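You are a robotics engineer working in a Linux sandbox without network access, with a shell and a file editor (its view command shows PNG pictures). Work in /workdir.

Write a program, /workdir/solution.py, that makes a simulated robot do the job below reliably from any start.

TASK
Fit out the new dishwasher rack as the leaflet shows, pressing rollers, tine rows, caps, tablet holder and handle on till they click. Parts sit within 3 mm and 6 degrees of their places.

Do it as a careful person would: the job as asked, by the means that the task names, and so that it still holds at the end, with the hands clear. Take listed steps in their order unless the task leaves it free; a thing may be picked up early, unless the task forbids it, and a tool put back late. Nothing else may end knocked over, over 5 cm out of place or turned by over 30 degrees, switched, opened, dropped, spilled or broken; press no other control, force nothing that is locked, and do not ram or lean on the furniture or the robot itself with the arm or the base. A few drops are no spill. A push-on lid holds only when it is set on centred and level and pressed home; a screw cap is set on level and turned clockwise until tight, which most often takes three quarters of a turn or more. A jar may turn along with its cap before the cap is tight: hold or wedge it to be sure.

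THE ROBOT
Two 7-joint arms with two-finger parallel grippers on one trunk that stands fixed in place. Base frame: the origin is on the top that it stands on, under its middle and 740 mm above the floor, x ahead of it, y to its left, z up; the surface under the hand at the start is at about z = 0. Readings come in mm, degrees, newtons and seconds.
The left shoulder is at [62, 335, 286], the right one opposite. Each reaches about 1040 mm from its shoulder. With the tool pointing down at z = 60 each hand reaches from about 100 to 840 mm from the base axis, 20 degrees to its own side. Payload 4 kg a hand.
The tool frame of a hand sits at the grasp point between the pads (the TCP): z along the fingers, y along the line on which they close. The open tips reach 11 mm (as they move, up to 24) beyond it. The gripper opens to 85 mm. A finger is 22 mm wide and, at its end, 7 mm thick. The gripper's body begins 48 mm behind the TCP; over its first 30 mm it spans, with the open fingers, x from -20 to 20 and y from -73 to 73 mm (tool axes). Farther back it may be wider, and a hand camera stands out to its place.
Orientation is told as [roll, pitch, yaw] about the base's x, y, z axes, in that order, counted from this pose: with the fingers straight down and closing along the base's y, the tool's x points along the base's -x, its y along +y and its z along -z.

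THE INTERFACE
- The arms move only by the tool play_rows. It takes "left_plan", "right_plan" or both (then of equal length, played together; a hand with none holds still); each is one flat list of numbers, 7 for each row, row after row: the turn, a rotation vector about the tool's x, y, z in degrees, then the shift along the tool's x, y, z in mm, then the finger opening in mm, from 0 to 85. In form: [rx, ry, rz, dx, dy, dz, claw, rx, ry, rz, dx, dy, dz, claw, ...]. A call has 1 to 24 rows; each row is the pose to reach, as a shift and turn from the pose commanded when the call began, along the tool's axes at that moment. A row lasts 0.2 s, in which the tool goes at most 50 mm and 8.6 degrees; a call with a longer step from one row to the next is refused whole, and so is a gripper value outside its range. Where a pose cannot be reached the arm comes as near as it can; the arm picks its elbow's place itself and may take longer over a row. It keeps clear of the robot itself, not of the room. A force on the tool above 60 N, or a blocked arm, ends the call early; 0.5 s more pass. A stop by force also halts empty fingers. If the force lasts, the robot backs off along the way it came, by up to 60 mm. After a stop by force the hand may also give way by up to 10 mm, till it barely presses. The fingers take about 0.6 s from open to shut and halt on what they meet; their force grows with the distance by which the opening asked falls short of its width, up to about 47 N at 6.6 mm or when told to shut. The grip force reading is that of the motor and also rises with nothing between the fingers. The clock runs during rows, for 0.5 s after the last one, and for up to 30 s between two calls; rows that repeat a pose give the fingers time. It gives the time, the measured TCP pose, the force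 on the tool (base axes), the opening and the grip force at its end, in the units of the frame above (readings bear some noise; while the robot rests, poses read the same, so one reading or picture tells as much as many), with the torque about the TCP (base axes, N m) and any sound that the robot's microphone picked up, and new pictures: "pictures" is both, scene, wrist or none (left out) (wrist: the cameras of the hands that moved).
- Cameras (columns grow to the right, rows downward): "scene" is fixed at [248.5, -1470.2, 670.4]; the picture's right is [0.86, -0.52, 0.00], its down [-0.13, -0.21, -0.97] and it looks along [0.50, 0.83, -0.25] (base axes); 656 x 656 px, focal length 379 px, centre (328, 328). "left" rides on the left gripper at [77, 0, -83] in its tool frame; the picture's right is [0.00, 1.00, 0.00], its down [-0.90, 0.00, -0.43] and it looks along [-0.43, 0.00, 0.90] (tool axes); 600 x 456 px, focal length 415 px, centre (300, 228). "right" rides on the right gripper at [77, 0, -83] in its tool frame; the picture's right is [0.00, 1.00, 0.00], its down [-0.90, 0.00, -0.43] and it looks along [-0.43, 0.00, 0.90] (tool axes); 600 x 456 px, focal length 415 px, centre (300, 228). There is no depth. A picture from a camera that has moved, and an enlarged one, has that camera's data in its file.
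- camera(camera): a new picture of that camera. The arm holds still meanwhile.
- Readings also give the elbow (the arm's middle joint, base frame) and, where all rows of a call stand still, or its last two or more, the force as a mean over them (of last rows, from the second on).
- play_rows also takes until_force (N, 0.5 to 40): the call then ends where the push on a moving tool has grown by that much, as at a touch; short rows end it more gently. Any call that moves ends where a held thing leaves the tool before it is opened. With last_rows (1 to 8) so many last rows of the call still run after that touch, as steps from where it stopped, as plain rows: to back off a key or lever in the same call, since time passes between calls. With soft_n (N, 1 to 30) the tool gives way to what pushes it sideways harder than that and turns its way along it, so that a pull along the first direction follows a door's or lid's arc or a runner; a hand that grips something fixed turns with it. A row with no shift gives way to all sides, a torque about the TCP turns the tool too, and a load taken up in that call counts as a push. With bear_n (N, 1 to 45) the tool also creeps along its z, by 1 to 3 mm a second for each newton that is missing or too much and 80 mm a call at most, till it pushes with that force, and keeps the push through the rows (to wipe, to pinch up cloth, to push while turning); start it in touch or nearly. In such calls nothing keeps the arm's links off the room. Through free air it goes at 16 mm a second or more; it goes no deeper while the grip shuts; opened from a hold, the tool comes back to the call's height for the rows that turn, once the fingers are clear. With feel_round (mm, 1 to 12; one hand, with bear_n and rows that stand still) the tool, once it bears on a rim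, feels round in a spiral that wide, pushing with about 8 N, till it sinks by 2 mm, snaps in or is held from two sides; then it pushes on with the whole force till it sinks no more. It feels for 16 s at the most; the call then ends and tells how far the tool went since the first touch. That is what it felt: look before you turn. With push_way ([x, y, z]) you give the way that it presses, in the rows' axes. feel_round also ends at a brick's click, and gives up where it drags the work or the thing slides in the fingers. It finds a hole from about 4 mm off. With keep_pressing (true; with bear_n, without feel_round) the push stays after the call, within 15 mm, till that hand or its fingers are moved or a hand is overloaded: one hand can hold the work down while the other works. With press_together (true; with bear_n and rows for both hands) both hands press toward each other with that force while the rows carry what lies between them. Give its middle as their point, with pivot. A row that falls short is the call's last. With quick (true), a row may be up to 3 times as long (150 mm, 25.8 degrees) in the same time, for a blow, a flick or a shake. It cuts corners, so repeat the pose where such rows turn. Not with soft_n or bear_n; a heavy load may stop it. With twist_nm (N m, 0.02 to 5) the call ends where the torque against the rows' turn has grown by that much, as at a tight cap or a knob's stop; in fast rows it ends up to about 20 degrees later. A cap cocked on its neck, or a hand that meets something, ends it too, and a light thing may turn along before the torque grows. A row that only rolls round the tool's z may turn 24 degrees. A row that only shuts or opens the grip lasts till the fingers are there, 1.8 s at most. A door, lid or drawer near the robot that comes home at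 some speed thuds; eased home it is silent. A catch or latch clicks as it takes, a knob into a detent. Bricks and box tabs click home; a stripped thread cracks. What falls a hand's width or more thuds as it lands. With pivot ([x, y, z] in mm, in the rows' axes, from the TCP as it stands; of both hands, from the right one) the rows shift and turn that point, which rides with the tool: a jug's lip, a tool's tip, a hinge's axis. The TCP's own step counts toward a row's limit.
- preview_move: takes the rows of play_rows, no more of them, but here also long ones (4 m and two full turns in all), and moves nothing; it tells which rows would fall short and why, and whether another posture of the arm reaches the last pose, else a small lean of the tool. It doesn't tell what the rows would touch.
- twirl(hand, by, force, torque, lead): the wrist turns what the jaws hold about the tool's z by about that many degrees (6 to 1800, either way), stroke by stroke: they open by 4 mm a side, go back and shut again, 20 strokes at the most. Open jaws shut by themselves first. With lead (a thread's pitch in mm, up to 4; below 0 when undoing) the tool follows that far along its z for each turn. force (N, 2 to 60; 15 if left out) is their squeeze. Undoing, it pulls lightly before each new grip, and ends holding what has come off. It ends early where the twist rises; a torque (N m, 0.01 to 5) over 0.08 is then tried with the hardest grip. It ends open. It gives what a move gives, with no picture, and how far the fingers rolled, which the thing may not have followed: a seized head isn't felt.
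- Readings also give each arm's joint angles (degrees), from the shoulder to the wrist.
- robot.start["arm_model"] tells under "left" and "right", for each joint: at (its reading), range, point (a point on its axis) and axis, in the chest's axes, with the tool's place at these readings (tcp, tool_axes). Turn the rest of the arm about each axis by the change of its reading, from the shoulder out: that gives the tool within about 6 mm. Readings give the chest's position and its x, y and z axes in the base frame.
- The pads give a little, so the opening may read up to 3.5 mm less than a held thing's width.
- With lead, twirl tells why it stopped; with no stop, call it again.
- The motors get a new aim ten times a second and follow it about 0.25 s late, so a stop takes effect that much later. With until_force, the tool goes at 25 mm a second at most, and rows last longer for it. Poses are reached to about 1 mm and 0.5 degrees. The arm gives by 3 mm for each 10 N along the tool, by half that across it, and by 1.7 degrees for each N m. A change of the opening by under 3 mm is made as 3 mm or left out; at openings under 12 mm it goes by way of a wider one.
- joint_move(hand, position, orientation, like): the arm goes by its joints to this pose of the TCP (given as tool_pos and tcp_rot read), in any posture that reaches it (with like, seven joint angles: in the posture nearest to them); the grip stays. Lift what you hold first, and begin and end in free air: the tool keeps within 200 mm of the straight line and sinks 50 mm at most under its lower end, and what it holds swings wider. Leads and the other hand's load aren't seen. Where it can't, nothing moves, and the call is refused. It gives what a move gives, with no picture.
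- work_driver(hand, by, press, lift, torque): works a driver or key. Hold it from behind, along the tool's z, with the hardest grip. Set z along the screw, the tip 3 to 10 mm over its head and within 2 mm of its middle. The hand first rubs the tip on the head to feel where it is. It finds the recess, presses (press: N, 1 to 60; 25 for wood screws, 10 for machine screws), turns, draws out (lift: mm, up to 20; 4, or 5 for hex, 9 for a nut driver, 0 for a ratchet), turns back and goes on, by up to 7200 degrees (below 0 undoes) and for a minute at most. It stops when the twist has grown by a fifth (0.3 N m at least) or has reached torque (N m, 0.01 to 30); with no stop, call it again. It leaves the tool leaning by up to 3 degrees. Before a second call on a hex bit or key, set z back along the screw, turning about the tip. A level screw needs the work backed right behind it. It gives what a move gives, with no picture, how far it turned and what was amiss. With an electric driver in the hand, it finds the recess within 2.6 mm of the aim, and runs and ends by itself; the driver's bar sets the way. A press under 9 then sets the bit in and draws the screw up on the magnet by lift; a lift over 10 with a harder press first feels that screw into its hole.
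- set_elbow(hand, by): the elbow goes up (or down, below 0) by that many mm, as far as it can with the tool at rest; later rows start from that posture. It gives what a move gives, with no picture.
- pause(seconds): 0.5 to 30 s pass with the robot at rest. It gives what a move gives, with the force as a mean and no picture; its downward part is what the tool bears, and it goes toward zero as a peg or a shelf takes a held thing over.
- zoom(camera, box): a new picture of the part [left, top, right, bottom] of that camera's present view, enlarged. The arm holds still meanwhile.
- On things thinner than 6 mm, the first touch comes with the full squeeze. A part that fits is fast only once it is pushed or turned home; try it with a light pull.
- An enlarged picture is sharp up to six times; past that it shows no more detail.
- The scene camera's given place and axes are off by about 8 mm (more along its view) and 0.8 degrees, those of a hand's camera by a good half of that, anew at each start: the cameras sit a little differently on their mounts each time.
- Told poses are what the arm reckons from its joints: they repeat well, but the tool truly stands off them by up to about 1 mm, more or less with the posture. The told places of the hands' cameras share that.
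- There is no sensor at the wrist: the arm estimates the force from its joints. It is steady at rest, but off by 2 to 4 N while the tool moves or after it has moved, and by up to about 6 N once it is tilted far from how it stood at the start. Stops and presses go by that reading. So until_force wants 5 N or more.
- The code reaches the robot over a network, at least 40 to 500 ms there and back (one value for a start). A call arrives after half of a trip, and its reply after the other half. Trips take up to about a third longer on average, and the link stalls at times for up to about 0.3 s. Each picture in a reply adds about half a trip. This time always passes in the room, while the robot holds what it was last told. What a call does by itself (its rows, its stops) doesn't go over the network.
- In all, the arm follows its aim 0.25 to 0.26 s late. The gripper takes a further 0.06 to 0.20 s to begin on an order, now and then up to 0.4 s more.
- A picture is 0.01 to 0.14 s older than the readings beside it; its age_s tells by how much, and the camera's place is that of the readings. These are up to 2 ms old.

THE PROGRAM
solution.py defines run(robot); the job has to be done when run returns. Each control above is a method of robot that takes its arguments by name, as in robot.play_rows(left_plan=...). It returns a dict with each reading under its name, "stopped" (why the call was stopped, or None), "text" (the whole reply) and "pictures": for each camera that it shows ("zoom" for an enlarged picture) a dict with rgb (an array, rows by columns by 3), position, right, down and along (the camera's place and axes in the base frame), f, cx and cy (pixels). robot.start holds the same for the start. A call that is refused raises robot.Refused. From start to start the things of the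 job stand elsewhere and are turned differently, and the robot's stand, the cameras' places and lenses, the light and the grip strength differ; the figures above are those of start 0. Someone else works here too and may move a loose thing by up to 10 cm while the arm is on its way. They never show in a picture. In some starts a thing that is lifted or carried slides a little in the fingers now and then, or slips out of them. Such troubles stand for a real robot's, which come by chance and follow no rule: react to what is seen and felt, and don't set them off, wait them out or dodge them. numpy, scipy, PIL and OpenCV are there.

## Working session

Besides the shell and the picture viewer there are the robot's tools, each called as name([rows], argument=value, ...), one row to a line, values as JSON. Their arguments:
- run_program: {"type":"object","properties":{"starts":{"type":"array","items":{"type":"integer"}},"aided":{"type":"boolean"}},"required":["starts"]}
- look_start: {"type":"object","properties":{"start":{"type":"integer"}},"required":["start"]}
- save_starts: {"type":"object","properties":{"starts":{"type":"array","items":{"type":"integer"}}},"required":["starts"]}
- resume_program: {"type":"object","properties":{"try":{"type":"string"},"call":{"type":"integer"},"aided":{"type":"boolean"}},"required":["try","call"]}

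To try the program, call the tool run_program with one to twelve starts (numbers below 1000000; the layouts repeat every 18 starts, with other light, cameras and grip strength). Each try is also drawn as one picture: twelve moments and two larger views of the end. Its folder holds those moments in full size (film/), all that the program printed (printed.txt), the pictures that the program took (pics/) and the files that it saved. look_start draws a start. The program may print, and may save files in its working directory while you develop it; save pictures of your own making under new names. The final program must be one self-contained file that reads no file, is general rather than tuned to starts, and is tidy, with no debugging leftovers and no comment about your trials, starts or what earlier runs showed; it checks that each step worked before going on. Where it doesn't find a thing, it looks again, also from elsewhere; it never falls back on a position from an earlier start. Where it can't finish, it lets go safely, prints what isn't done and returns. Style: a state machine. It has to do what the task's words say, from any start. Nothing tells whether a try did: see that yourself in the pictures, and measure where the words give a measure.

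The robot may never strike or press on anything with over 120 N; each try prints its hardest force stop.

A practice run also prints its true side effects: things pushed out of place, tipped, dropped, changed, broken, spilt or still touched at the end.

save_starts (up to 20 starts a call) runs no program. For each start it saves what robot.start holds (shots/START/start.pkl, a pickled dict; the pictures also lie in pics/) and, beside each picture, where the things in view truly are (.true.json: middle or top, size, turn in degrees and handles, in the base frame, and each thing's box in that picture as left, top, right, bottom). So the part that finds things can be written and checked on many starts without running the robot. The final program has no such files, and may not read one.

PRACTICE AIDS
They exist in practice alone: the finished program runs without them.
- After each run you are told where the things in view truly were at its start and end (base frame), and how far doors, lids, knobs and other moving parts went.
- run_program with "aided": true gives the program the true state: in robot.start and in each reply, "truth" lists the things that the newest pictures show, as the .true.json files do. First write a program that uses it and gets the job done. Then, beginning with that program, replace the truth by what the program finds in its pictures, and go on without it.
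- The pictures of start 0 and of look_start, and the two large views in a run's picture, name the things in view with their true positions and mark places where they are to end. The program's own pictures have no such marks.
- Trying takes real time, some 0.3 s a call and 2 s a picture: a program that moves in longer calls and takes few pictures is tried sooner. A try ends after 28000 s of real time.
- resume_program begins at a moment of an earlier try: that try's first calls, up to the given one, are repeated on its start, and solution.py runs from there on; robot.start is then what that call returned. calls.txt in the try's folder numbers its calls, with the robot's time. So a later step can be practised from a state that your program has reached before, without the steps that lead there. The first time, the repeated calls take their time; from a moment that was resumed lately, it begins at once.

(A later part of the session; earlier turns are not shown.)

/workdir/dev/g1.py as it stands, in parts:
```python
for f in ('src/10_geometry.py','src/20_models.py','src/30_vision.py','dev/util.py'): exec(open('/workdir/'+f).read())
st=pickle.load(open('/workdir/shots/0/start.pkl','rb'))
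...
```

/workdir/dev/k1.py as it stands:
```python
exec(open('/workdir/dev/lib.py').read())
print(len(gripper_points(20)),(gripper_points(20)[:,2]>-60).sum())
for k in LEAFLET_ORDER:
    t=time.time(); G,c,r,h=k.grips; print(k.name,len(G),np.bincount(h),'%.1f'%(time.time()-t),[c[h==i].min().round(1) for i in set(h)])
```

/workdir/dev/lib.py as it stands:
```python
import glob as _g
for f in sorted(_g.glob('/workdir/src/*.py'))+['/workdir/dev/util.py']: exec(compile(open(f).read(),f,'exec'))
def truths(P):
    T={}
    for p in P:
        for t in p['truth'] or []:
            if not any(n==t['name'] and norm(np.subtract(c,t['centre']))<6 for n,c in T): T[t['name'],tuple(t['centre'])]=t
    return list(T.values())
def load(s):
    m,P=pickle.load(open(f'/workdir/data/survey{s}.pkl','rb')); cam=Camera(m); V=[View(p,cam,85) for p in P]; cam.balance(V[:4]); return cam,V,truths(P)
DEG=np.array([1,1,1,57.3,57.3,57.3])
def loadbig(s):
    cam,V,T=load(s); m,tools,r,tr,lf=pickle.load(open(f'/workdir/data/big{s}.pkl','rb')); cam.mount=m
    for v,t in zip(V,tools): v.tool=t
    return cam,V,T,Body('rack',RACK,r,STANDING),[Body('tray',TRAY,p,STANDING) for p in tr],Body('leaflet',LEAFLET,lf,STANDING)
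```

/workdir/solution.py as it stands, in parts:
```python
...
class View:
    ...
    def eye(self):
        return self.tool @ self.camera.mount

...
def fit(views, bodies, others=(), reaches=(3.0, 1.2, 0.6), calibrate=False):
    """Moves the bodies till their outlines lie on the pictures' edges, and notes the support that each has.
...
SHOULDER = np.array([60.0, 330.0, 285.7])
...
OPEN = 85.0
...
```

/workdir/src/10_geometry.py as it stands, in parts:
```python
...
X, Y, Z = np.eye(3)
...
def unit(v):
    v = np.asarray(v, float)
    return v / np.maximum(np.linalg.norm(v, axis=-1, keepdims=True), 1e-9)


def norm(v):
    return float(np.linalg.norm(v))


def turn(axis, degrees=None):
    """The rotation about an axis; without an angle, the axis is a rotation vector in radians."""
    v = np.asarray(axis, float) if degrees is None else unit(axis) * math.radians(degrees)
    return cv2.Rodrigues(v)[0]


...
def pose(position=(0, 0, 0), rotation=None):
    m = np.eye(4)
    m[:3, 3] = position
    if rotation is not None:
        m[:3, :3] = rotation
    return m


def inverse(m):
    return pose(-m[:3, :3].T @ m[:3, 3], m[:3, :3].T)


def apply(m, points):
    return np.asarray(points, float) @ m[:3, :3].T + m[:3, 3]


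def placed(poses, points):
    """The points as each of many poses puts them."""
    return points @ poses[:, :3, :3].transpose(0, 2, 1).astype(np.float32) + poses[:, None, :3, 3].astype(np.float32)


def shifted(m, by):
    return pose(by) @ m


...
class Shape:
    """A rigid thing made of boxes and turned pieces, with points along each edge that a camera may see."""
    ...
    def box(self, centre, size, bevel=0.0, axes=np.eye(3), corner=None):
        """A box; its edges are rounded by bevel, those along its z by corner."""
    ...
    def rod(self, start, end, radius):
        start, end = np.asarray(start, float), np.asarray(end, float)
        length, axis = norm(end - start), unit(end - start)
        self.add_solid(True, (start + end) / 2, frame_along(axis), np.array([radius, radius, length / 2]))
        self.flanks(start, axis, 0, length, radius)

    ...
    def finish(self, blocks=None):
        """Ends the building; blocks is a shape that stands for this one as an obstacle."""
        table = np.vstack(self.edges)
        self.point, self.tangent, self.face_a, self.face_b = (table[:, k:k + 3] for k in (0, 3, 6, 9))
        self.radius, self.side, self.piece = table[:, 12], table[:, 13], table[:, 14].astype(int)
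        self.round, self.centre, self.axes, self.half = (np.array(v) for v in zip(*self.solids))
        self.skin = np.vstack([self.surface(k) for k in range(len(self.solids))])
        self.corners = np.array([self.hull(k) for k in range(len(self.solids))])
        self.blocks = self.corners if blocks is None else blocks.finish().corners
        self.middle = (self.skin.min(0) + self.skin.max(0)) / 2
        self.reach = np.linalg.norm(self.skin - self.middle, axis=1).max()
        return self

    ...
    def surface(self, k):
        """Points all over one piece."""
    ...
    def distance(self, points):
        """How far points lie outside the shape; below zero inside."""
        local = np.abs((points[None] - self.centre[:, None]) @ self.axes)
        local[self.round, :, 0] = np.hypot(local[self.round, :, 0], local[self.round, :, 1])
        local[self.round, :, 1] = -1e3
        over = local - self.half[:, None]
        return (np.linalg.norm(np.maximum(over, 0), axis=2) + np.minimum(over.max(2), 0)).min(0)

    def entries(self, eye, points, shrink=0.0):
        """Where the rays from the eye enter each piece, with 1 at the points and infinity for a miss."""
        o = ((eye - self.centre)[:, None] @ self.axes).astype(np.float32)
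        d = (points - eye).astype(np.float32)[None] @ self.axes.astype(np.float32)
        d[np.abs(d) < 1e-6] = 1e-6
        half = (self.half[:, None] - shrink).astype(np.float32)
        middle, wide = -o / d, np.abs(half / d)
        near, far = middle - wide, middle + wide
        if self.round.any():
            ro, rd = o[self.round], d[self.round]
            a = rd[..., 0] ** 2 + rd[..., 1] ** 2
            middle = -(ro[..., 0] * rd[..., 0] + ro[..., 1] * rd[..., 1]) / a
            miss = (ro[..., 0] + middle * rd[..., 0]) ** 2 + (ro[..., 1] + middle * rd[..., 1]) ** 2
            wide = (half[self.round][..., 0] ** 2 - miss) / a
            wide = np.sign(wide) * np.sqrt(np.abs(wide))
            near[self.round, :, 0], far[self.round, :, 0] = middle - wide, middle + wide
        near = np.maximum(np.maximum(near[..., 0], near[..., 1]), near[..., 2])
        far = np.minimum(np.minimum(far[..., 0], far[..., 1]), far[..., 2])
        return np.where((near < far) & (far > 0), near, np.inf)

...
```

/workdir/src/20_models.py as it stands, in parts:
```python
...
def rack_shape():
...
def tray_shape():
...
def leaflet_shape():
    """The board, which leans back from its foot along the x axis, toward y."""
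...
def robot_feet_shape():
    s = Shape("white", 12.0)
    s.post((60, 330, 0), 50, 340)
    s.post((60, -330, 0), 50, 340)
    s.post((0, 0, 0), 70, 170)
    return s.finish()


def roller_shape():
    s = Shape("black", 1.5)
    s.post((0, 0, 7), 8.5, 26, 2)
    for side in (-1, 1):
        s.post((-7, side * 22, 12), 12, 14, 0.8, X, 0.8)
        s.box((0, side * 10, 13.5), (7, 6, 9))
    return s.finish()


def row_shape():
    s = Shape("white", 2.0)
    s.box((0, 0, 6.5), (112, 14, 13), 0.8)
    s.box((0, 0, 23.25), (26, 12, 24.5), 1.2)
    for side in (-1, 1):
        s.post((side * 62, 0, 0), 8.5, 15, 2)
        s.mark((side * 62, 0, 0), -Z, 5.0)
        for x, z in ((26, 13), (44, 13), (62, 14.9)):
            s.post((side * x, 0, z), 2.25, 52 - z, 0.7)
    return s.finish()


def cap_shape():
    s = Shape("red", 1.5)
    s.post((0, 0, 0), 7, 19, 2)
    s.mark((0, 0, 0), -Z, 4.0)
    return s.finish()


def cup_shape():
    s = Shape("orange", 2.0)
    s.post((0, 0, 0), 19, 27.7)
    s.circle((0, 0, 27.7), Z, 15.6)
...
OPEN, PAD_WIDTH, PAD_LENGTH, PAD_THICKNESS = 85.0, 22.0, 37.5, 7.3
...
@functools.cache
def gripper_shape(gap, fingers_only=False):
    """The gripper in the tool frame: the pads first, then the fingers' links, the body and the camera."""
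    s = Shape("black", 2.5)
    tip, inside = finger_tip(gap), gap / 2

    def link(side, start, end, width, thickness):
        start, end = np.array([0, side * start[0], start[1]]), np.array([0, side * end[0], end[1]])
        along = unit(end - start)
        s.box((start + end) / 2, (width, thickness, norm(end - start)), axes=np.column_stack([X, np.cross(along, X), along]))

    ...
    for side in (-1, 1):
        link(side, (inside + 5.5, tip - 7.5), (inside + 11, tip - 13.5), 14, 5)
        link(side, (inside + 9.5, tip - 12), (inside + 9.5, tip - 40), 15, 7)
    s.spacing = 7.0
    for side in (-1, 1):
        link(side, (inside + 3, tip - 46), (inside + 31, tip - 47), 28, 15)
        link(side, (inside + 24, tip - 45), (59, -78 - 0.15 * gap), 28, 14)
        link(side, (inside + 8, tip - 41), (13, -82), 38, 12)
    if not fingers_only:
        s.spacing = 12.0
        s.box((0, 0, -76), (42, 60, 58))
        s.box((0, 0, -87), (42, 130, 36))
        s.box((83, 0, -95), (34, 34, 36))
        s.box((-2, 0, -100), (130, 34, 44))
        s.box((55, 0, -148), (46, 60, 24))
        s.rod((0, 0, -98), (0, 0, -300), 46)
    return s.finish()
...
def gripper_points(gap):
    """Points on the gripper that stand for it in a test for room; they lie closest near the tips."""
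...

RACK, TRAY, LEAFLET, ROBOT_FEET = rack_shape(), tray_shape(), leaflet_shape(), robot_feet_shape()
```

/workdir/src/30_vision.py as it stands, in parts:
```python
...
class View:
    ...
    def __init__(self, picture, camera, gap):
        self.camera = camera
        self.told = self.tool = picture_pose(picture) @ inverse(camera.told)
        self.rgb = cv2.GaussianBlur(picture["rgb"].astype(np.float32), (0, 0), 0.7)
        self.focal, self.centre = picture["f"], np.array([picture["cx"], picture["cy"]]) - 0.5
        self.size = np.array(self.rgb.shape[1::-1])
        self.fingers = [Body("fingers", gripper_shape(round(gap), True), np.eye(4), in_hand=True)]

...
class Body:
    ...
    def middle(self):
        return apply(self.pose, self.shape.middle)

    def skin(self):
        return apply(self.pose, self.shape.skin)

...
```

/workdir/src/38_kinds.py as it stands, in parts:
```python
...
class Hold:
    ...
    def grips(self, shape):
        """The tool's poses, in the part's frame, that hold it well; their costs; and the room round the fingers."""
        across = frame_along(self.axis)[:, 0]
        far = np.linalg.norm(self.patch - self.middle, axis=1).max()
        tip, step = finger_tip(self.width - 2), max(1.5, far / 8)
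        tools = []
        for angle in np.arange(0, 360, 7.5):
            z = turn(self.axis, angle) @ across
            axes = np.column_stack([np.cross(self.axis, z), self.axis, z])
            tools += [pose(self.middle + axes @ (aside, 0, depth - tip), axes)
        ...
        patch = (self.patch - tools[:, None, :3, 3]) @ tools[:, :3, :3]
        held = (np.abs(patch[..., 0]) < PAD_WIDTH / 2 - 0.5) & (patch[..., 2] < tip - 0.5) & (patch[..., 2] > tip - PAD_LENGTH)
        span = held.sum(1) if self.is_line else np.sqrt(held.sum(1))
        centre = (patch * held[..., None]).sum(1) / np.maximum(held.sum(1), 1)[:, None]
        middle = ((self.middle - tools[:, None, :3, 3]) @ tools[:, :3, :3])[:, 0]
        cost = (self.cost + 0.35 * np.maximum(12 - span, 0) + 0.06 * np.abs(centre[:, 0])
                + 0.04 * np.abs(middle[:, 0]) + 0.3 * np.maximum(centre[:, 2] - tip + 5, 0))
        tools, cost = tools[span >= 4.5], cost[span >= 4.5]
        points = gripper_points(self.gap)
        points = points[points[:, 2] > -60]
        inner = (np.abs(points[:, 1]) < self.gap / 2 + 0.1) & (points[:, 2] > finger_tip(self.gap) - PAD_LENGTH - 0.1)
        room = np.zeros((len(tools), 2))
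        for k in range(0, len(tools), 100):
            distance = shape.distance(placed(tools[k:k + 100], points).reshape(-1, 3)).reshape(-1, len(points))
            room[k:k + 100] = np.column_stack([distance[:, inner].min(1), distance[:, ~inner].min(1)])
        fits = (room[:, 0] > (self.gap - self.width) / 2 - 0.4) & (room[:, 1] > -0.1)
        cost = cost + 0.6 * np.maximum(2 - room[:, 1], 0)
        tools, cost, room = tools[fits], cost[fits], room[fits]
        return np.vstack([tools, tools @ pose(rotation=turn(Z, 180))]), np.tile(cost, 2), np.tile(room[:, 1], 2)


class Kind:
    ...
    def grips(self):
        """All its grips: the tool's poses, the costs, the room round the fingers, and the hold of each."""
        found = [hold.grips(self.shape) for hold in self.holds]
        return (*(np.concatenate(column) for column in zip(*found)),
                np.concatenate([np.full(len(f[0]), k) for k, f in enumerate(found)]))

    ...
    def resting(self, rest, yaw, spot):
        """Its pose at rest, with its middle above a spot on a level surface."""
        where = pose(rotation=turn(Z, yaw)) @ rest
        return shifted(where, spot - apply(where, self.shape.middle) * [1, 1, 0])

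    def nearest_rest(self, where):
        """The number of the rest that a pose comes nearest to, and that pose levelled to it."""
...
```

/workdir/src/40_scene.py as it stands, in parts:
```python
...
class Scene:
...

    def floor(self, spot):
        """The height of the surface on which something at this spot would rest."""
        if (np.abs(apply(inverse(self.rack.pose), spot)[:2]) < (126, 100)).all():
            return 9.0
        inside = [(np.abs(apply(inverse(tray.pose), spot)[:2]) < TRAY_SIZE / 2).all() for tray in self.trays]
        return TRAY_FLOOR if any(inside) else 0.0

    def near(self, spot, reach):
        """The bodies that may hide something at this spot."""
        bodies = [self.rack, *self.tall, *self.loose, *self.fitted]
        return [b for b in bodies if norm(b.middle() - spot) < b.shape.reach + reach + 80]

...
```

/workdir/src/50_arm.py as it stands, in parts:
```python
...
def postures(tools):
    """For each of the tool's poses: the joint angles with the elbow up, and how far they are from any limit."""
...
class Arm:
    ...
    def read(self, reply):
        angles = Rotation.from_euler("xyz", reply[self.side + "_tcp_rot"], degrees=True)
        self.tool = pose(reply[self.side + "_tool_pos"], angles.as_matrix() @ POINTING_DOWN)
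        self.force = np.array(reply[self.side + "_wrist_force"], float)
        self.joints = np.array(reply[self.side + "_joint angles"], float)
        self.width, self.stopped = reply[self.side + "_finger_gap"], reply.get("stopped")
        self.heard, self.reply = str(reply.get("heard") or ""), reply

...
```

View /tmp/g.png

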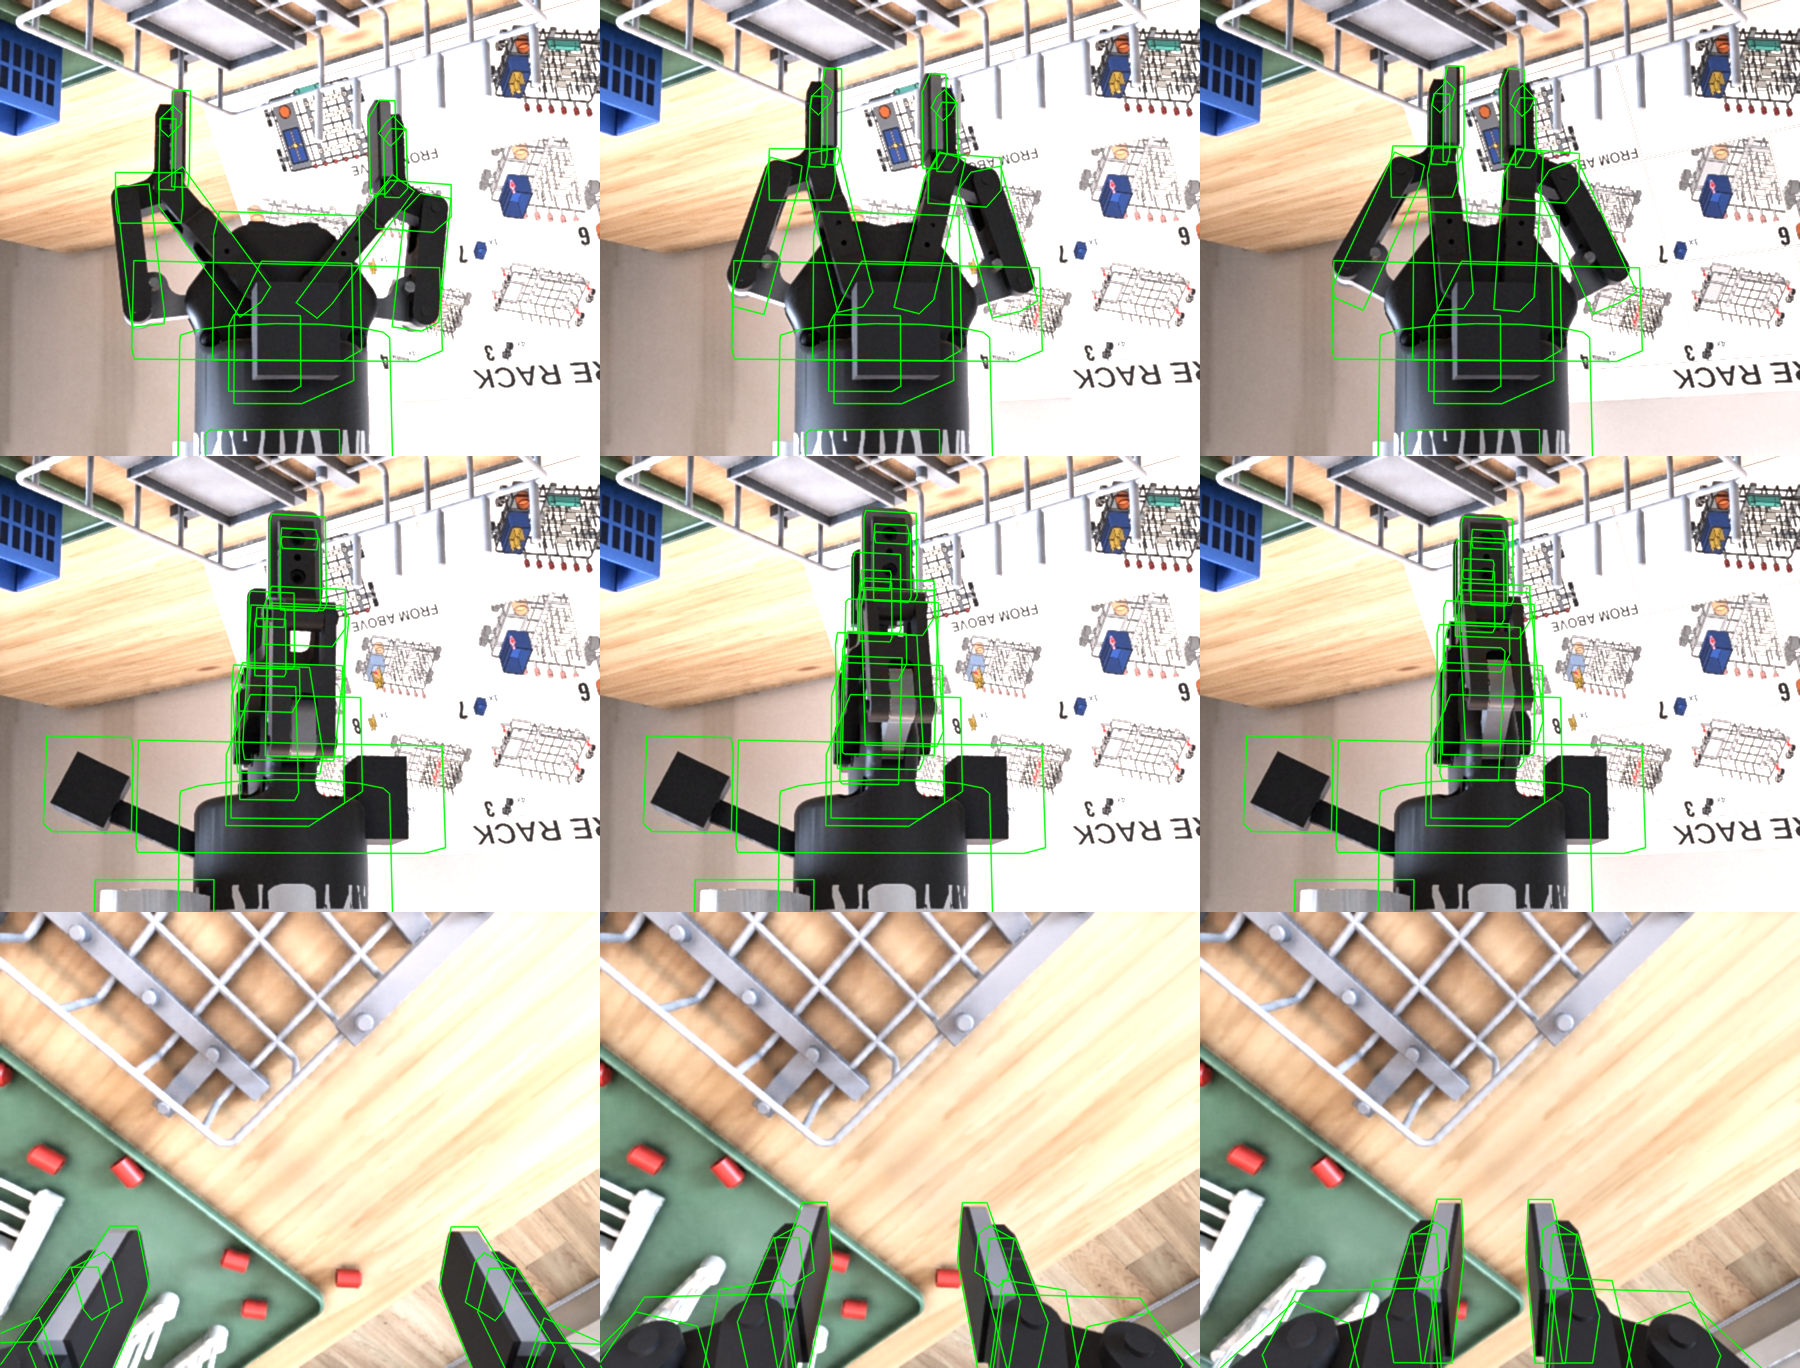

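```bash
cd /workdir && cat runs/009_start0/printed.txt | cut -c1-220 | tail -45; sed -n 1,80p dev/e2.py | tail -42
```

```text
travel [  4.  30.   0.  84. -56.  79. -67.] [ 26.  33.  37.  86. -70.  94. -60.] [-0.44 -0.28  0.66 -0.12  0.16 -0.16] 7.8
travel [  11.   25.    0.  102.    0.   53. -101.] [ 31.  26.  29. 103. -15.  55. -86.] [ 0.3 -0.7 -0.6  0.1 -0.1 -0.1] 10.6
g t 11.4 p [480.4 249.7 169.7] err [ 0.4 -0.3 -0.3 -0.1 -0.1  0.1] F [ 0.9  2.4 -0.5] T [-0.61, 0.26, 0.12] gap 85.2 0.1 
dict_keys(['stopped', 'text', 'taken', 'truth'])
g t 13.1 p [480.5 249.7 169.7] err [ 0.5 -0.3 -0.3 -0.1 -0.1  0.1] F [ 0.8  2.4 -0.5] T [-0.62, 0.26, 0.14] gap 60.5 0.0 
dict_keys(['stopped', 'text', 'taken', 'truth'])
g t 14.6 p [480.5 249.7 169.7] err [ 0.5 -0.3 -0.3 -0.1 -0.1  0.1] F [ 0.9  2.4 -0.5] T [-0.61, 0.27, 0.12] gap 40.3 0.0 
dict_keys(['stopped', 'text', 'taken', 'truth'])
g t 16.1 p [480.5 249.7 169.7] err [ 0.5 -0.3 -0.3 -0.1 -0.1  0.1] F [ 0.9  2.4 -0.5] T [-0.63, 0.27, 0.11] gap 20.4 0.1 
dict_keys(['stopped', 'text', 'taken', 'truth'])
g t 17.7 p [480.5 249.7 169.7] err [ 0.5 -0.3 -0.3 -0.1 -0.1  0.1] F [ 0.9  2.4 -0.5] T [-0.61, 0.27, 0.1] gap 0.0 34.0 
dict_keys(['stopped', 'text', 'taken', 'truth'])
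travel [ 11.  25.   0. 102.   0.  53. -11.] [ 15.  25.   6. 102.  -3.  53.  -8.] [ 0.7  0.  -0.4  0.3 -0.  -0.2] 21.0
g t 22.6 p [480.7 249.9 169.6] err [ 0.7 -0.1 -0.4  0.3 -0.  -0.1] F [-0.9  1.4 -0.2] T [-0.26, -0.08, 0.12] gap 84.7 0.1 
g t 23.9 p [480.7 249.9 169.5] err [ 0.7 -0.1 -0.5  0.3 -0.  -0.1] F [-0.9  1.4 -0.2] T [-0.25, -0.08, 0.12] gap 60.0 0.1 
g t 25.1 p [480.7 249.9 169.5] err [ 0.7 -0.1 -0.5  0.3 -0.  -0.1] F [-0.9  1.3 -0.2] T [-0.22, -0.07, 0.12] gap 40.1 0.1 
g t 26.2 p [480.7 249.9 169.5] err [ 0.7 -0.1 -0.5  0.3 -0.  -0.1] F [-0.9  1.4 -0.1] T [-0.23, -0.08, 0.15] gap 19.9 0.0 
g t 27.6 p [480.7 249.9 169.5] err [ 0.7 -0.1 -0.5  0.3 -0.  -0.1] F [-0.9  1.4 -0.2] T [-0.27, -0.1, 0.13] gap 0.0 37.4 
travel [ 0. 12.  0. 94. -0. 74. 90.] [20. 12. 25. 95. -5. 74. 96.] [-0.5 -0.1 -0.5 -0.1  0.1  0.1] 33.0
travel [ 48.  33.   0.  99.   0.  48. -93.] [ 58.  33.  16.  99. -11.  49. -82.] [ 0.2  -1.   -1.    0.28 -0.   -0.1 ] 35.0
at t 36.4 p [372.2 -10.6  41.1] err [ 0.6  -0.1  -0.9   0.07  0.21 -0.3 ] F [0.5 1.4 0.6] T [-0.59, 0.19, 0.11] gap 31.9 0.1 
closed t 37.6 p [372.2 -10.5  41.3] err [ 0.6   0.   -0.7   0.07  0.21  0.2 ] F [-0.8  0.6  0. ] T [-0.28, 0.0, 0.1] gap 12.0 47.1 
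up t 39.0 p [371.7 -10.3 119.6] err [ 0.1   0.2  -0.4   0.14  0.14  0.2 ] F [-0.2  2.3 -3.2] T [-0.57, -0.03, -0.09] gap 12.0 46.7 
travel [  2.  27.   0. 107.   0.  45. -47.] [ 14.  28.  17. 108. -11.  46. -37.] [ 0.67 -1.05 -0.7   0.35  0.07 -0.08] 42.1
hover t 43.3 p [476.  316.5  61.4] err [ 0.37 -0.75 -0.6   0.21 -0.07  0.02] F [-1.6  1.3 -1.8] T [-0.39, -0.04, -0.01] gap 12.0 46.8 
h10 t 45.0 p [476.5 316.4  57.5] err [ 0.87 -0.85 -0.5   0.07 -0.21  0.02] F [-1.   1.5  0.1] T [-0.47, 0.02, 0.14] gap 12.0 46.3 
h8 t 45.8 p [476.2 316.7  55.9] err [ 0.57 -0.55 -0.1   0.07 -0.21  0.02] F [-0.4  1.8  0. ] T [-0.51, -0.03, 0.04] gap 12.0 46.6 
h6 t 46.6 p [476.  317.3  54.4] err [ 0.37  0.05  0.4   0.07 -0.07  0.02] F [0.7 2.7 1.3] T [-0.43, 0.24, -0.13] gap 12.0 45.9 
h4 t 47.4 p [475.9 317.1  51.8] err [ 0.27 -0.15 -0.2   0.14 -0.14  0.02] F [1.5 1.6 0.6] T [-0.34, 0.29, 0.06] gap 12.0 47.0 
h3 t 48.2 p [475.8 317.1  50.8] err [ 0.17 -0.15 -0.2   0.07 -0.21  0.02] F [0.3 2.3 0.8] T [-0.41, 0.14, 0.21] gap 12.0 46.7 
h2 t 49.0 p [476.  317.   49.4] err [ 0.37 -0.25 -0.6   0.07 -0.21  0.02] F [1.4 1.5 1.3] T [-0.47, 0.41, 0.04] gap 12.0 47.1 
h1 t 49.8 p [476.1 317.   48.6] err [ 0.47 -0.25 -0.4   0.   -0.14  0.02] F [-0.8  0.8  1.3] T [-0.39, 0.07, 0.06] gap 12.0 46.7 
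h0 t 50.6 p [476.2 317.   48.5] err [ 0.57 -0.25  0.5  -0.   -0.    0.02] F [-0.8  1.1  2.9] T [-0.41, 0.14, 0.04] gap 12.0 46.9 
h-1 t 51.4 p [476.2 317.   48.4] err [ 0.57 -0.25  1.4  -0.   -0.    0.02] F [-0.9  1.1  3.7] T [-0.4, 0.16, 0.09] gap 12.0 46.5 
h-2 t 52.2 p [476.2 317.   48.3] err [ 0.57 -0.25  2.3  -0.   -0.    0.02] F [-1.3  1.2  5.8] T [-0.42, 0.19, 0.06] gap 12.0 47.0 
h-3 t 53.0 p [476.4 317.1  48.3] err [ 0.77 -0.15  3.3  -0.   -0.    0.02] F [-1.8  1.3  8. ] T [-0.42, 0.24, 0.07] gap 12.0 46.9 
h-4 t 53.8 p [476.4 317.1  48.2] err [ 0.77 -0.15  4.2  -0.   -0.    0.02] F [-2.6  1.2 10.3] T [-0.42, 0.26, 0.06] gap 12.0 46.8 
h-5 t 54.5 p [476.4 317.1  48.2] err [ 0.77 -0.15  5.2  -0.   -0.    0.02] F [-3.3  1.2 12.5] T [-0.36, 0.24, 0.08] gap 12.0 46.7 
h-6 t 55.3 p [476.3 317.5  47.2] err [ 0.67  0.25  5.2  -0.   -0.    0.02] F [-4.6  1.3 12.5] T [-0.37, 0.09, 0.04] gap 12.0 46.4 {'heard': 'snap'}
h-7 t 56.1 p [476.3 317.5  47.2] err [ 0.67  0.25  6.2  -0.   -0.    0.02] F [-4.8  1.1 14.3] T [-0.39, 0.11, 0.05] gap 12.0 46.4 
h-8 t 56.9 p [476.3 317.5  47.2] err [ 0.67  0.25  7.2  -0.   -0.    0.02] F [-5.4  1.1 16.5] T [-0.36, 0.12, 0.05] gap 12.0 46.7 
[('tine row', [476.0, 317.0, 36.0], 46.0, 0), ('tine row', [334.0, 26.0, 30.0], 45.0, 0), ('tine row', [298.0, 63.0, 30.0], 45.0, 0), ('tine row', [260.0, 126.0, 12.0], -124.0, 90)]
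[('wire rack frame', [461.0, 394.0, 44.0], 46.0, 0), ('cutlery holder', [663.0, 529.0, 35.0], 45.0, 0), ('cutlery divider', [722.0, 589.0, 45.0], 45.0, 0), ('tine row', [476.0, 317.0, 36.0], 46.0, 0), ('tine row', [334.0
    for k in (0,1):
        if abs(q5)<120 and abs(q6)<110 and abs(q7)<160: out.append(np.array([-az,math.degrees(q2),0,math.degrees(q4),q5,q6,q7]))
        q5,q6,q7=(q5+360)%360-180,-q6,(q7+360)%360-180
    return out
class Arm:
    def __init__(s,robot,name): s.robot,s.name=robot,name; s.read(robot.start); s.gap=85.
    def read(s,r):
        s.r=r; n=s.name; s.tool=rpy_pose(r[n+'_tool_pos'],r[n+'_tcp_rot']); s.q=np.array(r[n+'_joint angles'])
    def play(s,poses):
        P=[];a=s.tool
        for p in poses:
            d,an=apart(p,a); n=max(1,math.ceil(max(d/45,an/8))); P+=[between(a,p,(i+1)/n) for i in range(n)]; a=p
        while P:
            chunk,P=P[:24],P[24:]; rows=[]
            for p in chunk:
                m=inverse(s.tool)@p; rows+=[*np.degrees(turn_vector(m[:3,:3])),*m[:3,3],s.gap]
            r=s.robot.play_rows(**{s.name+'_plan':[float(v) for v in rows]}); s.read(r)
            d,an=apart(s.tool,chunk[-1])
            if d>3 or an>0.6: print('   short',round(d,1),round(an,1),r['stopped'],[k[:60] for k in r if ' ' in k and 'joint' not in k and 'chest' not in k]); return False
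        return True
    def travel(s,m):
        b=min(solve(m),key=lambda q:np.abs(q-s.q).max()+abs(q[4])); a=s.q.copy()
        n=2
        while True:
            P=[chain(a+(b-a)*i/n) for i in range(n+1)]
            if all(apart(x,y)[0]<44 and apart(x,y)[1]<7.9 for x,y in zip(P,P[1:])): break
            n+=1
        for p in P: p[2,3]=max(p[2,3],170)
        t=s.r['t']; ok=s.play(P[1:])
        print('ok ' if ok else 'BAD',b.round(),s.q.round(),np.round(apart(s.tool,m),1),n,round(s.r['t']-t,1),s.r['left_wrist_force']); return ok
def run(robot):
    L=Arm(robot,'left'); R=Arm(robot,'right')
    R.play([pose((450,-330,300),turn(Z,-90)@DOWN)])
    rng=np.random.default_rng(int(robot.start['left_tool_pos'][0]))
    for i in range(50):
        while True:
            u,v=rng.uniform(200,1100),rng.uniform(-300,-20)
            tilt=rng.choice([0,20,45,45,55]); az=rng.uniform(0,360)
            m=pose(((u-v)/2**.5,(u+v)/2**.5,200),turn(Z,az)@turn(Y,tilt)@turn(Z,rng.choice([0,180]))@DOWN)
            w=m[:3,3]-309.5*m[:3,2]
            if solve(m) and (w[1]-w[0])/2**.5<130: break
        if not L.travel(m): print('     at',m[:3,3],m[:3,2]*100)
```

```bash
cd /workdir && grep -n "class Arm" -A32 runs/009_start0/solution.py | cut -c1-200; tail -22 runs/009_start0/solution.py | cut -c1-220
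```

```text
237:class Arm:
238-    def __init__(s,robot,name):
239-        s.robot,s.name=robot,name; s.read(robot.start); s.aim=s.tool; s.gap=min(85.,s.width)
240-    def read(s,r):
241-        s.r=r; n=s.name; s.tool=rpy_pose(r[n+'_tool_pos'],r[n+'_tcp_rot']); s.width=r[n+'_finger_gap']; s.force=np.array(r[n+'_wrist_force']); s.q=np.array(r[n+'_joint angles'])
242-    def log(s,tag):
243-        r=s.r;n=s.name
244-        extra={k:v for k,v in r.items() if not k.startswith(('left_','right_','chest','text','pictures','truth','t','left joints','right joints')) and v is not None}
245-        print(tag,'t',r['t'],'p',s.tool[:3,3],'err',difference(s.tool,s.aim)*[1,1,1,57.3,57.3,57.3],'F',s.force,'T',r.get(n+'_torque'),'gap',s.width,r[n+'_grip_force'],extra or '')
246-    def play(s,poses,gap=None,**kw):
247-        if gap is not None: s.gap=gap
248-        while poses:
249-            chunk,poses=poses[:24],poses[24:]; rows=[]
250-            for p in chunk:
251-                m=inverse(s.aim)@p; rows+=[*np.degrees(turn_vector(m[:3,:3])),*m[:3,3],s.gap]
252-            r=s.robot.play_rows(**{s.name+'_plan':[float(v) for v in rows]},**kw); s.read(r); s.aim=chunk[-1]
253-            if r['stopped'] or any('out of reach' in k for k in r): s.log('STOP'); s.aim=s.tool; break
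254-        return r
255-    def line(s,p,gap=None,step=45.,rstep=8.,**kw):
256-        d,a=apart(p,s.aim); n=max(1,math.ceil(max(d/step,a/rstep)))
257-        return s.play([between(s.aim,p,(i+1)/n) for i in range(n)],gap,**kw)
258-    def grip(s,gap): return s.play([s.aim],gap)
259-    def ik(s,m):
260-        sg=1 if s.name=='left' else -1
261-        w=m[:3,3]-309.5*m[:3,2]-[60,330*sg,285.7]; az=heading(w); d=norm(w); a,b=420.8,314.4
262-        c=(d*d-a*a-b*b)/(2*a*b)
263-        if abs(c)>1: return None
264-        q4=math.acos(c); q2=math.atan2(math.hypot(w[0],w[1]),w[2])-math.atan2(b*math.sin(q4),a+b*c)
265-        W=(turn(Z,az)@turn(Y*(q2+q4))).T@m[:3,:3]@np.diag([-1.,-1,1])
266-        q5,q6,q7=Rotation.from_matrix(W).as_euler('ZYZ',degrees=True)
267-        if abs(q5)>100: q5,q6,q7=(q5+360)%360-180,-q6,(q7+360)%360-180
268-        return np.array([-az*sg,math.degrees(q2),0,math.degrees(q4),q5*sg,q6,q7*sg])
269-    def fk(s,q):
    L=Arm(robot,'left'); R=Arm(robot,'right')
    R.travel(lookat((480,250,250),420,90+8,80))
    for yaw in (-90,-180):
        L.travel(down((480,250,170),yaw))
        for g in (85,60,40,20,0):
            L.grip(g); L.log('g'); R.shot(f'r{yaw}_{g}',[170,100,430,298])
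            if yaw==-90: p=L.shot(f'l{g}'); print(p['reply'].keys())
        R.shot(f'r{yaw}')
    R.travel(down((450,-330,300),-90))
    rack=pose((459.85,395.56,0),turn(Z,45.68))
    L.travel(down((371.6,-10.5,120),-135),32)
    L.line(down((371.6,-10.5,42),-135),step=25); L.log('at')
    L.grip(0); L.log('closed')
    L.line(down((371.6,-10.5,120),-135),step=25); L.log('up'); L.shot('held')
    seat=apply(rack,(-45,-66,10))
    L.travel(down(seat+[0,0,120],-134.32)); 
    L.line(down(seat+[0,0,38+14],-134.32),step=25); L.log('hover'); L.shot('hover')
    for h in (10,8,6,4,3,2,1,0,-1,-2,-3,-4,-5,-6,-7,-8):
        L.line(down(seat+[0,0,38+h],-134.32)); L.log('h%d'%h)
        if L.force[2]>45: break
    p=L.shot('pressed'); print(truth(p['reply'],'tine'))
    L.line(down(seat+[0,0,38],-134.32)); L.grip(32); L.line(down(seat+[0,0,100],-134.32)); p=L.shot('done'); print(truth(p['reply']))
```

```bash
cd /workdir && python3 - <<'E'
import re
s=open('src/20_models.py').read()
a=s.index('    if not fingers_only:'); b=s.index('RACK, TRAY, LEAFLET, ROBOT_FEET =')
s=s[:a]+'''    return s.finish()


@functools.cache
def finger_points(gap):
    """Points on the fingers that stand for them in a test for room, the tips first, and the slack round each."""
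    shape = finger_shape(gap)
    edges = shape.point[shape.piece < 6]
    pads = edges[np.abs(edges[:, 1]) < gap / 2 + 0.1]
    close = np.vstack([edges, pads + np.sign(pads[:, 1:2]) * Y * PAD_THICKNESS / 2])
    points = np.vstack([close, *(shape.surface(k) for k in range(6, len(shape.solids)))])
    slack = np.where(np.arange(len(points)) < len(close), 0.0, 1.5)
    order = [k for k in np.argsort(-points[:, 2]) if k < len(close) or points[k, 2] > -85]
    return points[order].astype(np.float32), slack[order].astype(np.float32)


def palm_shape():
    """The rest of the hand: the gripper's body, the camera on its stalk, the block opposite, and the wrist."""
    s = Shape("black", 9.0)
    s.box((0, 0, -76), (42, 56, 56))
    s.box((0, 0, -87), (42, 130, 36))
    s.box((82.5, 0, -94.5), (26, 26, 26), axes=turn(Y, -25.5))
    s.rod((75, 0, -102), (36, 0, -120), 6)
    s.box((-41, 0, -100), (26, 34, 36))
    s.spacing = 13.0
    s.box((55, 0, -148), (46, 60, 24))
    s.rod((0, 0, -98), (0, 0, -150), 39)
    s.rod((0, 0, -150), (0, 0, -330), 47)
    return s.finish()


RACK, TRAY, LEAFLET, ROBOT_FEET = rack_shape(), tray_shape(), leaflet_shape(), robot_feet_shape()
PALM_POINTS = palm_shape().skin.astype(np.float32)
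'''
s=s.replace('''def gripper_shape(gap, fingers_only=False):
    """The gripper in the tool frame: the pads first, then the fingers' links, the body and the camera."""''','''def finger_shape(gap):
    """The fingers in the tool frame: the pads first, then what backs them, then their links."""''')
open('src/20_models.py','w').write(s)
s=open('src/30_vision.py').read()
s=s.replace('gripper_shape(round(gap), True)','finger_shape(round(gap))')
open('src/30_vision.py','w').write(s)
s=open('src/38_kinds.py').read()
s=s.replace('''        points = gripper_points(self.gap)
        points = points[points[:, 2] > -60]
''','''        points = np.vstack([finger_points(self.gap)[0], PALM_POINTS])
        points = points[points[:, 2] > -55]
''')
open('src/38_kinds.py','w').write(s)
E
sed -i 's/print(len(gripper_points(20)).*/print(len(finger_points(20)[0]),(finger_points(20)[0][:,2]>-55).sum(),len(PALM_POINTS))/' dev/k1.py; python3 dev/k1.py
```

```text
876 768 628
roller clip 23258 [8808 7708  344 2514 3316  568] 8.1 [np.float64(0.0), np.float64(0.0), np.float64(3.9), np.float64(1.0), np.float64(1.0), np.float64(2.2)]
tine row 10776 [2586  964 1790 5436] 13.2 [np.float64(0.0), np.float64(1.6), np.float64(1.0), np.float64(0.0)]
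prong cap 16184 [8120 8064] 0.6 [np.float64(0.0), np.float64(1.0)]
tablet holder 17880 [8944 8936] 0.9 [np.float64(0.0), np.float64(1.0)]
cutlery holder 18222 [5886 6404 5932] 1.3 [np.float64(0.0), np.float64(2.0), np.float64(2.0)]
cutlery divider 14172 [3784 3136 4116 3136] 3.3 [np.float64(0.0), np.float64(0.0), np.float64(0.0), np.float64(0.0)]
handle 20020 [5838 8482 5700] 2.9 [np.float64(0.0), np.float64(3.0), np.float64(0.0)]
```

```bash
cd /workdir && python3 - <<'E'
s=open('src/10_geometry.py').read()
s=s.replace('''        self.middle = (self.skin.min(0) + self.skin.max(0)) / 2
''','''        self.middle, self.size = (self.skin.min(0) + self.skin.max(0)) / 2, np.ptp(self.skin, axis=0)
''')
s=s.replace('''    def entries(self''','''    def room(self, points, most):
        """The distances of an array of points, as far as they are less than most."""
        near = (np.abs(points - self.middle) < self.size / 2 + most).all(-1)
        room = np.full(near.shape, float(most))
        room[near] = np.minimum(self.distance(points[near]), most)
        return room

    def entries(self''')
open('src/10_geometry.py','w').write(s)
s=open('src/38_kinds.py').read()
s=s.replace('''            distance = shape.distance(placed(tools[k:k + 100], points).reshape(-1, 3)).reshape(-1, len(points))
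''','''            distance = shape.room(placed(tools[k:k + 100], points), 2.0)
''')
s=s.replace('''"""The tool's poses, in the part's frame, that hold it well; their costs; and the room round the fingers."""''','''"""The tool's poses, in the part's frame, that hold it well, and their costs."""''')
s=s.replace('''        cost = cost + 0.6 * np.maximum(2 - room[:, 1], 0)
        tools, cost, room = tools[fits], cost[fits], room[fits]
        return np.vstack([tools, tools @ pose(rotation=turn(Z, 180))]), np.tile(cost, 2), np.tile(room[:, 1], 2)''','''        tools, cost = tools[fits], (cost + 0.6 * (2 - room[:, 1]))[fits]
        return np.vstack([tools, tools @ pose(rotation=turn(Z, 180))]), np.tile(cost, 2)''')
s=s.replace('''"""All its grips: the tool's poses, the costs, the room round the fingers, and the hold of each."""''','''"""All its grips: the tool's poses, the costs, and the number of each one's hold."""''')
open('src/38_kinds.py','w').write(s)

s=open('src/40_scene.py').read()
s=s.replace('''    def floor(self, spot):''','''    def bodies(self, without=()):
        return [b for b in (self.rack, *self.trays, *self.tall, *self.loose, *self.fitted) if b not in without]

    def floor(self, spot):''')
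s=s.replace('''        bodies = [self.rack, *self.tall, *self.loose, *self.fitted]
        return [b for b in bodies if norm(b.middle() - spot) < b.shape.reach + reach + 80]''','''        return [b for b in self.bodies(self.trays) if norm(b.middle() - spot) < b.shape.reach + reach + 80]''')
open('src/40_scene.py','w').write(s)
E
cat > src/60_planning.py <<'E'


# ---------------------------------------------------------------- planning a part's way

MOST_TILT, MOST_SLANT, ROOMY = 62.0, 26.0, 6.0
ENTRY, HOVER = 25.0, 60.0


def disc(radius):
    return cv2.getStructuringElement(cv2.MORPH_ELLIPSE, (2 * round(radius) + 1,) * 2)


class Terrain:
    """The heights of the things round a spot, each widened by a margin.

    What lies under a thing counts as taken, so a pose that has room can be reached from straight above.
    """

    def __init__(self, bodies, centre, radius, cell, margin=0.0):
        self.corner, self.cell = np.array([centre[0] - radius, centre[1] - radius, 0], np.float32), cell
        heights = np.zeros((round(2 * radius / cell),) * 2, np.float32)
        hulls = np.vstack([apply(body.pose, body.shape.blocks) for body in bodies])
        for hull in hulls[np.argsort(hulls[..., 2].max(1))]:
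            corners = np.round((hull - self.corner)[:, 1::-1] / cell * 16).astype(np.int32)
            cv2.fillConvexPoly(heights, cv2.convexHull(corners), float(hull[:, 2].max()), cv2.LINE_8, 4)
        self.heights = cv2.dilate(heights, disc(margin / cell))

    def look_up(self, grid, points):
        index = ((points - self.corner) / self.cell + 0.5).astype(np.int32)
        return grid[tuple(np.clip(index[..., k], 0, n - 1) for k, n in enumerate(grid.shape))]

    def above(self, points):
        return points[..., 2] - self.look_up(self.heights, points)

    def beside(self, level):
        """For each cell, the distance to the nearest thing that rises above a level and above the trays' floors."""
        free = (self.heights <= max(level, TRAY_FLOOR + 1)).astype(np.uint8)
        return cv2.distanceTransform(free, cv2.DIST_L2, cv2.DIST_MASK_PRECISE) * self.cell

    @functools.cached_property
    def distances(self):
        squares, layers = [], []
        for level in np.arange(0, min(self.heights.max(), 150) + ROOMY + 2, self.cell):
            squares = [np.minimum(self.beside(level), ROOMY) ** 2, *squares[:int(ROOMY / self.cell)]]
            layers.append(np.sqrt(np.min([s + (k * self.cell) ** 2 for k, s in enumerate(squares)], 0)).astype(np.float16))
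        return np.stack(layers, -1)

    def room(self, points):
        return self.look_up(self.distances, points)


def bench_terrain(bodies, margin):
    return Terrain(bodies, BENCH_AXES @ (650, 0, 0), 750, 4.0, margin)


def way_out(tool):
    """The direction in which the open fingers leave a part: upward, along the pads."""
    return unit(Z - tool[2, 1] * tool[:3, 1])


class Station:
    """A place where a part is taken up or set down, in any of some poses, and what a grip costs there."""

    def __init__(self, bodies, poses, tilt_cost, extra=0.0):
        self.poses, self.tilt_cost, self.extra = np.array(poses), tilt_cost, np.zeros(len(poses)) + extra
        self.fine, self.coarse = Terrain(bodies, self.poses[:, :3, 3].mean(0), 140, 1.0), bench_terrain(bodies, 10)

    def leanings(self, grips):
        """For each pose and grip, the cost of the tool's tilt and of the slant of the line on which it closes."""
        up = self.poses[:, 2, :3].astype(np.float32)
        tilt = np.degrees(np.arccos(np.clip(-up @ grips[:, :3, 2].T.astype(np.float32), -1, 1)))
        slant = np.degrees(np.arcsin(np.clip(np.abs(up @ grips[:, :3, 1].T.astype(np.float32)), 0, 1)))
        cost = self.tilt_cost * (tilt / 45) ** 2 + 0.12 * slant + self.extra[:, None].astype(np.float32)
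        return np.where((tilt < MOST_TILT) & (slant < MOST_SLANT), cost, np.inf)

    def finger_room(self, tools, gap, count=None):
        points, slack = finger_points(gap)
        return (self.fine.room(placed(tools, points[:count])) - slack[:count]).min(1)

    def tightness(self, tools, hold):
        """The cost of what the arm and the hand lack in room at these poses; infinite where they don't fit."""
        shut = finger_points(round(hold.width - 2))[0][:40]
        raised = pose(HOVER * Z)
        tests = [
            (lambda t: np.minimum(postures(t)[1], postures(raised @ t)[1]), 3.0, 20.0, 0.08),
            (lambda t: self.fine.above(placed(t, shut)).min(1), 1.0, 2.5, 1.0),
            (lambda t: self.finger_room(t, hold.gap, 120), 0.9, 0.9, 0.0),
            (lambda t: self.coarse.above(placed(t, PALM_POINTS)).min(1), 4.0, 14.0, 0.12),
            (lambda t: self.finger_room(t, hold.gap), 0.9, 4.5, 0.8)]
        cost, left = np.zeros(len(tools)), np.arange(len(tools))
        for measure, least, ample, weight in tests:
            if len(left):
                found = np.concatenate([measure(tools[left[k:k + 500]]) for k in range(0, len(left), 500)])
                cost[left] += np.where(found < least, np.inf, weight * np.maximum(ample - found, 0))
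                left = left[found >= least]
        return cost

    def costs(self, grips, hold):
        """For each grip of a hold, its least cost here and the number of the pose that has it."""
        cost = self.leanings(grips)
        i, j = np.nonzero(np.isfinite(cost))
        cost[i, j] += self.tightness(self.poses[i] @ grips[j], hold)
        return cost.min(0), cost.argmin(0)

    def opening(self, where, grip, hold, shape):
        """The opening that leaves the fingers most play on their way in and out, or None if none is free."""
        tool = where @ grip
        offsets = [k * way_out(tool) for k in (0, 3, 6, 10, 15, 20, ENTRY)]
        tools = np.array([shifted(tool, by) for by in offsets + [offsets[-1] + k * Z for k in (10, 20, 30)]])
        options = []
        for gap in {min(hold.gap + extra, int(OPEN)) for extra in range(0, 13, 2)}:
            points = finger_points(gap)[0]
            own = shape.room(placed(inverse(where) @ tools, points), ROOMY).min()
            options.append((min(own + 0.6, self.finger_room(tools, gap).min()), -gap))
        room, gap = max(options)
        return -gap if room > 0.45 else None


class Plan:
    """How a part gets from where it is to its next place: the grip, and the pose and the opening at both ends."""

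    def __init__(self, cost, hold, grip, start, end, gaps):
        self.cost, self.hold, self.grip, self.start, self.end = cost, hold, grip, start, end
        self.start_gap, self.end_gap = gaps


def best_plan(kind, start, end, worst=30.0, shunned=()):
    """The cheapest plan from one station to another, or None; grips near those that are shunned cost more."""
    grips, own, holds = kind.grips
    own = own + sum(2.0 * (np.abs(grips - grip)[:, :3] / [0.2, 0.2, 0.2, 3] < 1).all((1, 2)) for grip in shunned)
    bound = own + start.leanings(grips).min(0)
    left = np.flatnonzero(bound < worst)
    for k in range(0, len(left), 2000):
        bound[left[k:k + 2000]] += end.leanings(grips[left[k:k + 2000]]).min(0)
    order, best = np.argsort(bound), None
    for k in range(0, len(order), 120):
        batch = order[k:k + 120][bound[order[k:k + 120]] < worst - 0.3]
        options = []
        for number in set(holds[batch]):
            chosen = batch[holds[batch] == number]
            taking, first = start.costs(grips[chosen], kind.holds[number])
            fits = own[chosen] + taking < worst
            setting, last = end.costs(grips[chosen[fits]], kind.holds[number])
            options += zip((own[chosen] + taking)[fits] + setting, chosen[fits], first[fits], last)
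        for cost, index, first, last in sorted(options)[:8]:
            if cost < worst:
                hold, grip, poses = kind.holds[holds[index]], grips[index], (start.poses[first], end.poses[last])
                gaps = [station.opening(where, grip, hold, kind.shape) for station, where in zip((start, end), poses)]
                if all(gaps):
                    best, worst = Plan(cost, hold, grip, *poses, gaps), cost
    return best


def free_spots(scene, part, most):
    """Spots with room round them where a part can be set down, within easy reach and far from each other."""
    terrain = bench_terrain(scene.bodies([part]), 0)
    cells = np.argwhere(np.ones_like(terrain.heights, bool)[::3, ::3]) * 3
    spots = terrain.corner + np.column_stack([cells * terrain.cell, terrain.heights[tuple(cells.T)]])
    on_map = (spots @ BENCH_AXES)[:, :2]
    edge = np.minimum(on_map - BENCH_LOW, BENCH_HIGH - 200 * X[:2] - on_map).min(1)
    low, high, tall = (terrain.look_up(terrain.beside(level), spots) - part.shape.reach for level in (0, 12, 100))
    span = np.linalg.norm(spots[:, :2] - SHOULDER[:2], axis=1)
    score = (np.minimum(low, 25) + 0.5 * np.minimum(high, 90) + 0.3 * np.minimum(tall, 220) + 0.5 * np.minimum(edge, 130)
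             - 0.2 * np.maximum(np.abs(span - 490) - 60, 0) - 0.02 * np.linalg.norm(spots - part.middle(), axis=1)
             + 15 * (spots[:, 2] > 0))
    score[(low < 10) | (edge < part.shape.reach + 40)] = -np.inf
    chosen = []
    while len(chosen) < most and np.isfinite(score.max()):
        chosen.append(spots[score.argmax()])
        score[np.linalg.norm(spots - chosen[-1], axis=1) < 110] = -np.inf
    return chosen


def taking_station(bodies, kind, where):
    return Station(bodies, where @ kind.spins, 0.8)


def seat_station(bodies, kind, seat):
    return Station(bodies, seat @ kind.spins, 1.5)


def resting_station(bodies, kind, rests, spot, yaws=range(0, 360, 15)):
    poses = [kind.resting(rest, yaw, spot) @ spin for rest in rests for yaw in yaws
             for spin in (kind.spins if abs(rest[2, 2]) < 0.9 else [np.eye(4)])]
    return Station(bodies, poses, 0.8)


def plan_move(scene, part, seat, shunned=(), ignored=()):
    """The next move of a part: to its seat if that is easy, else to a free spot from where it will be."""
    kind, bodies = part.kind, scene.bodies([part, *ignored])
    start, home = taking_station(bodies, kind, part.pose), seat_station(bodies, kind, seat)
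    best = best_plan(kind, start, home, shunned=shunned)
    if best:
        best.seat = seat
        if best.cost < DETOUR + 1:
            return best
    rank = kind.nearest_rest(part.pose)[0]
    worst = best.cost if best else np.inf
    for spot in free_spots(scene, part, 3):
        for number, rest in list(enumerate(kind.rests))[:max(rank, 1) + 1]:
            for yaws in ([range(0, 360, 15)] if number == 0 else [[yaw] for yaw in range(0, 360, 45)]):
                stop = resting_station(bodies, kind, [rest], spot, yaws)
                plan = best_plan(kind, start, stop, min(worst - DETOUR * (number + 1), 30.0), shunned)
                if plan:
                    onward = taking_station(bodies, kind, plan.end)
    return best


DETOUR = 5.0
E
```

```text
(no output)
```

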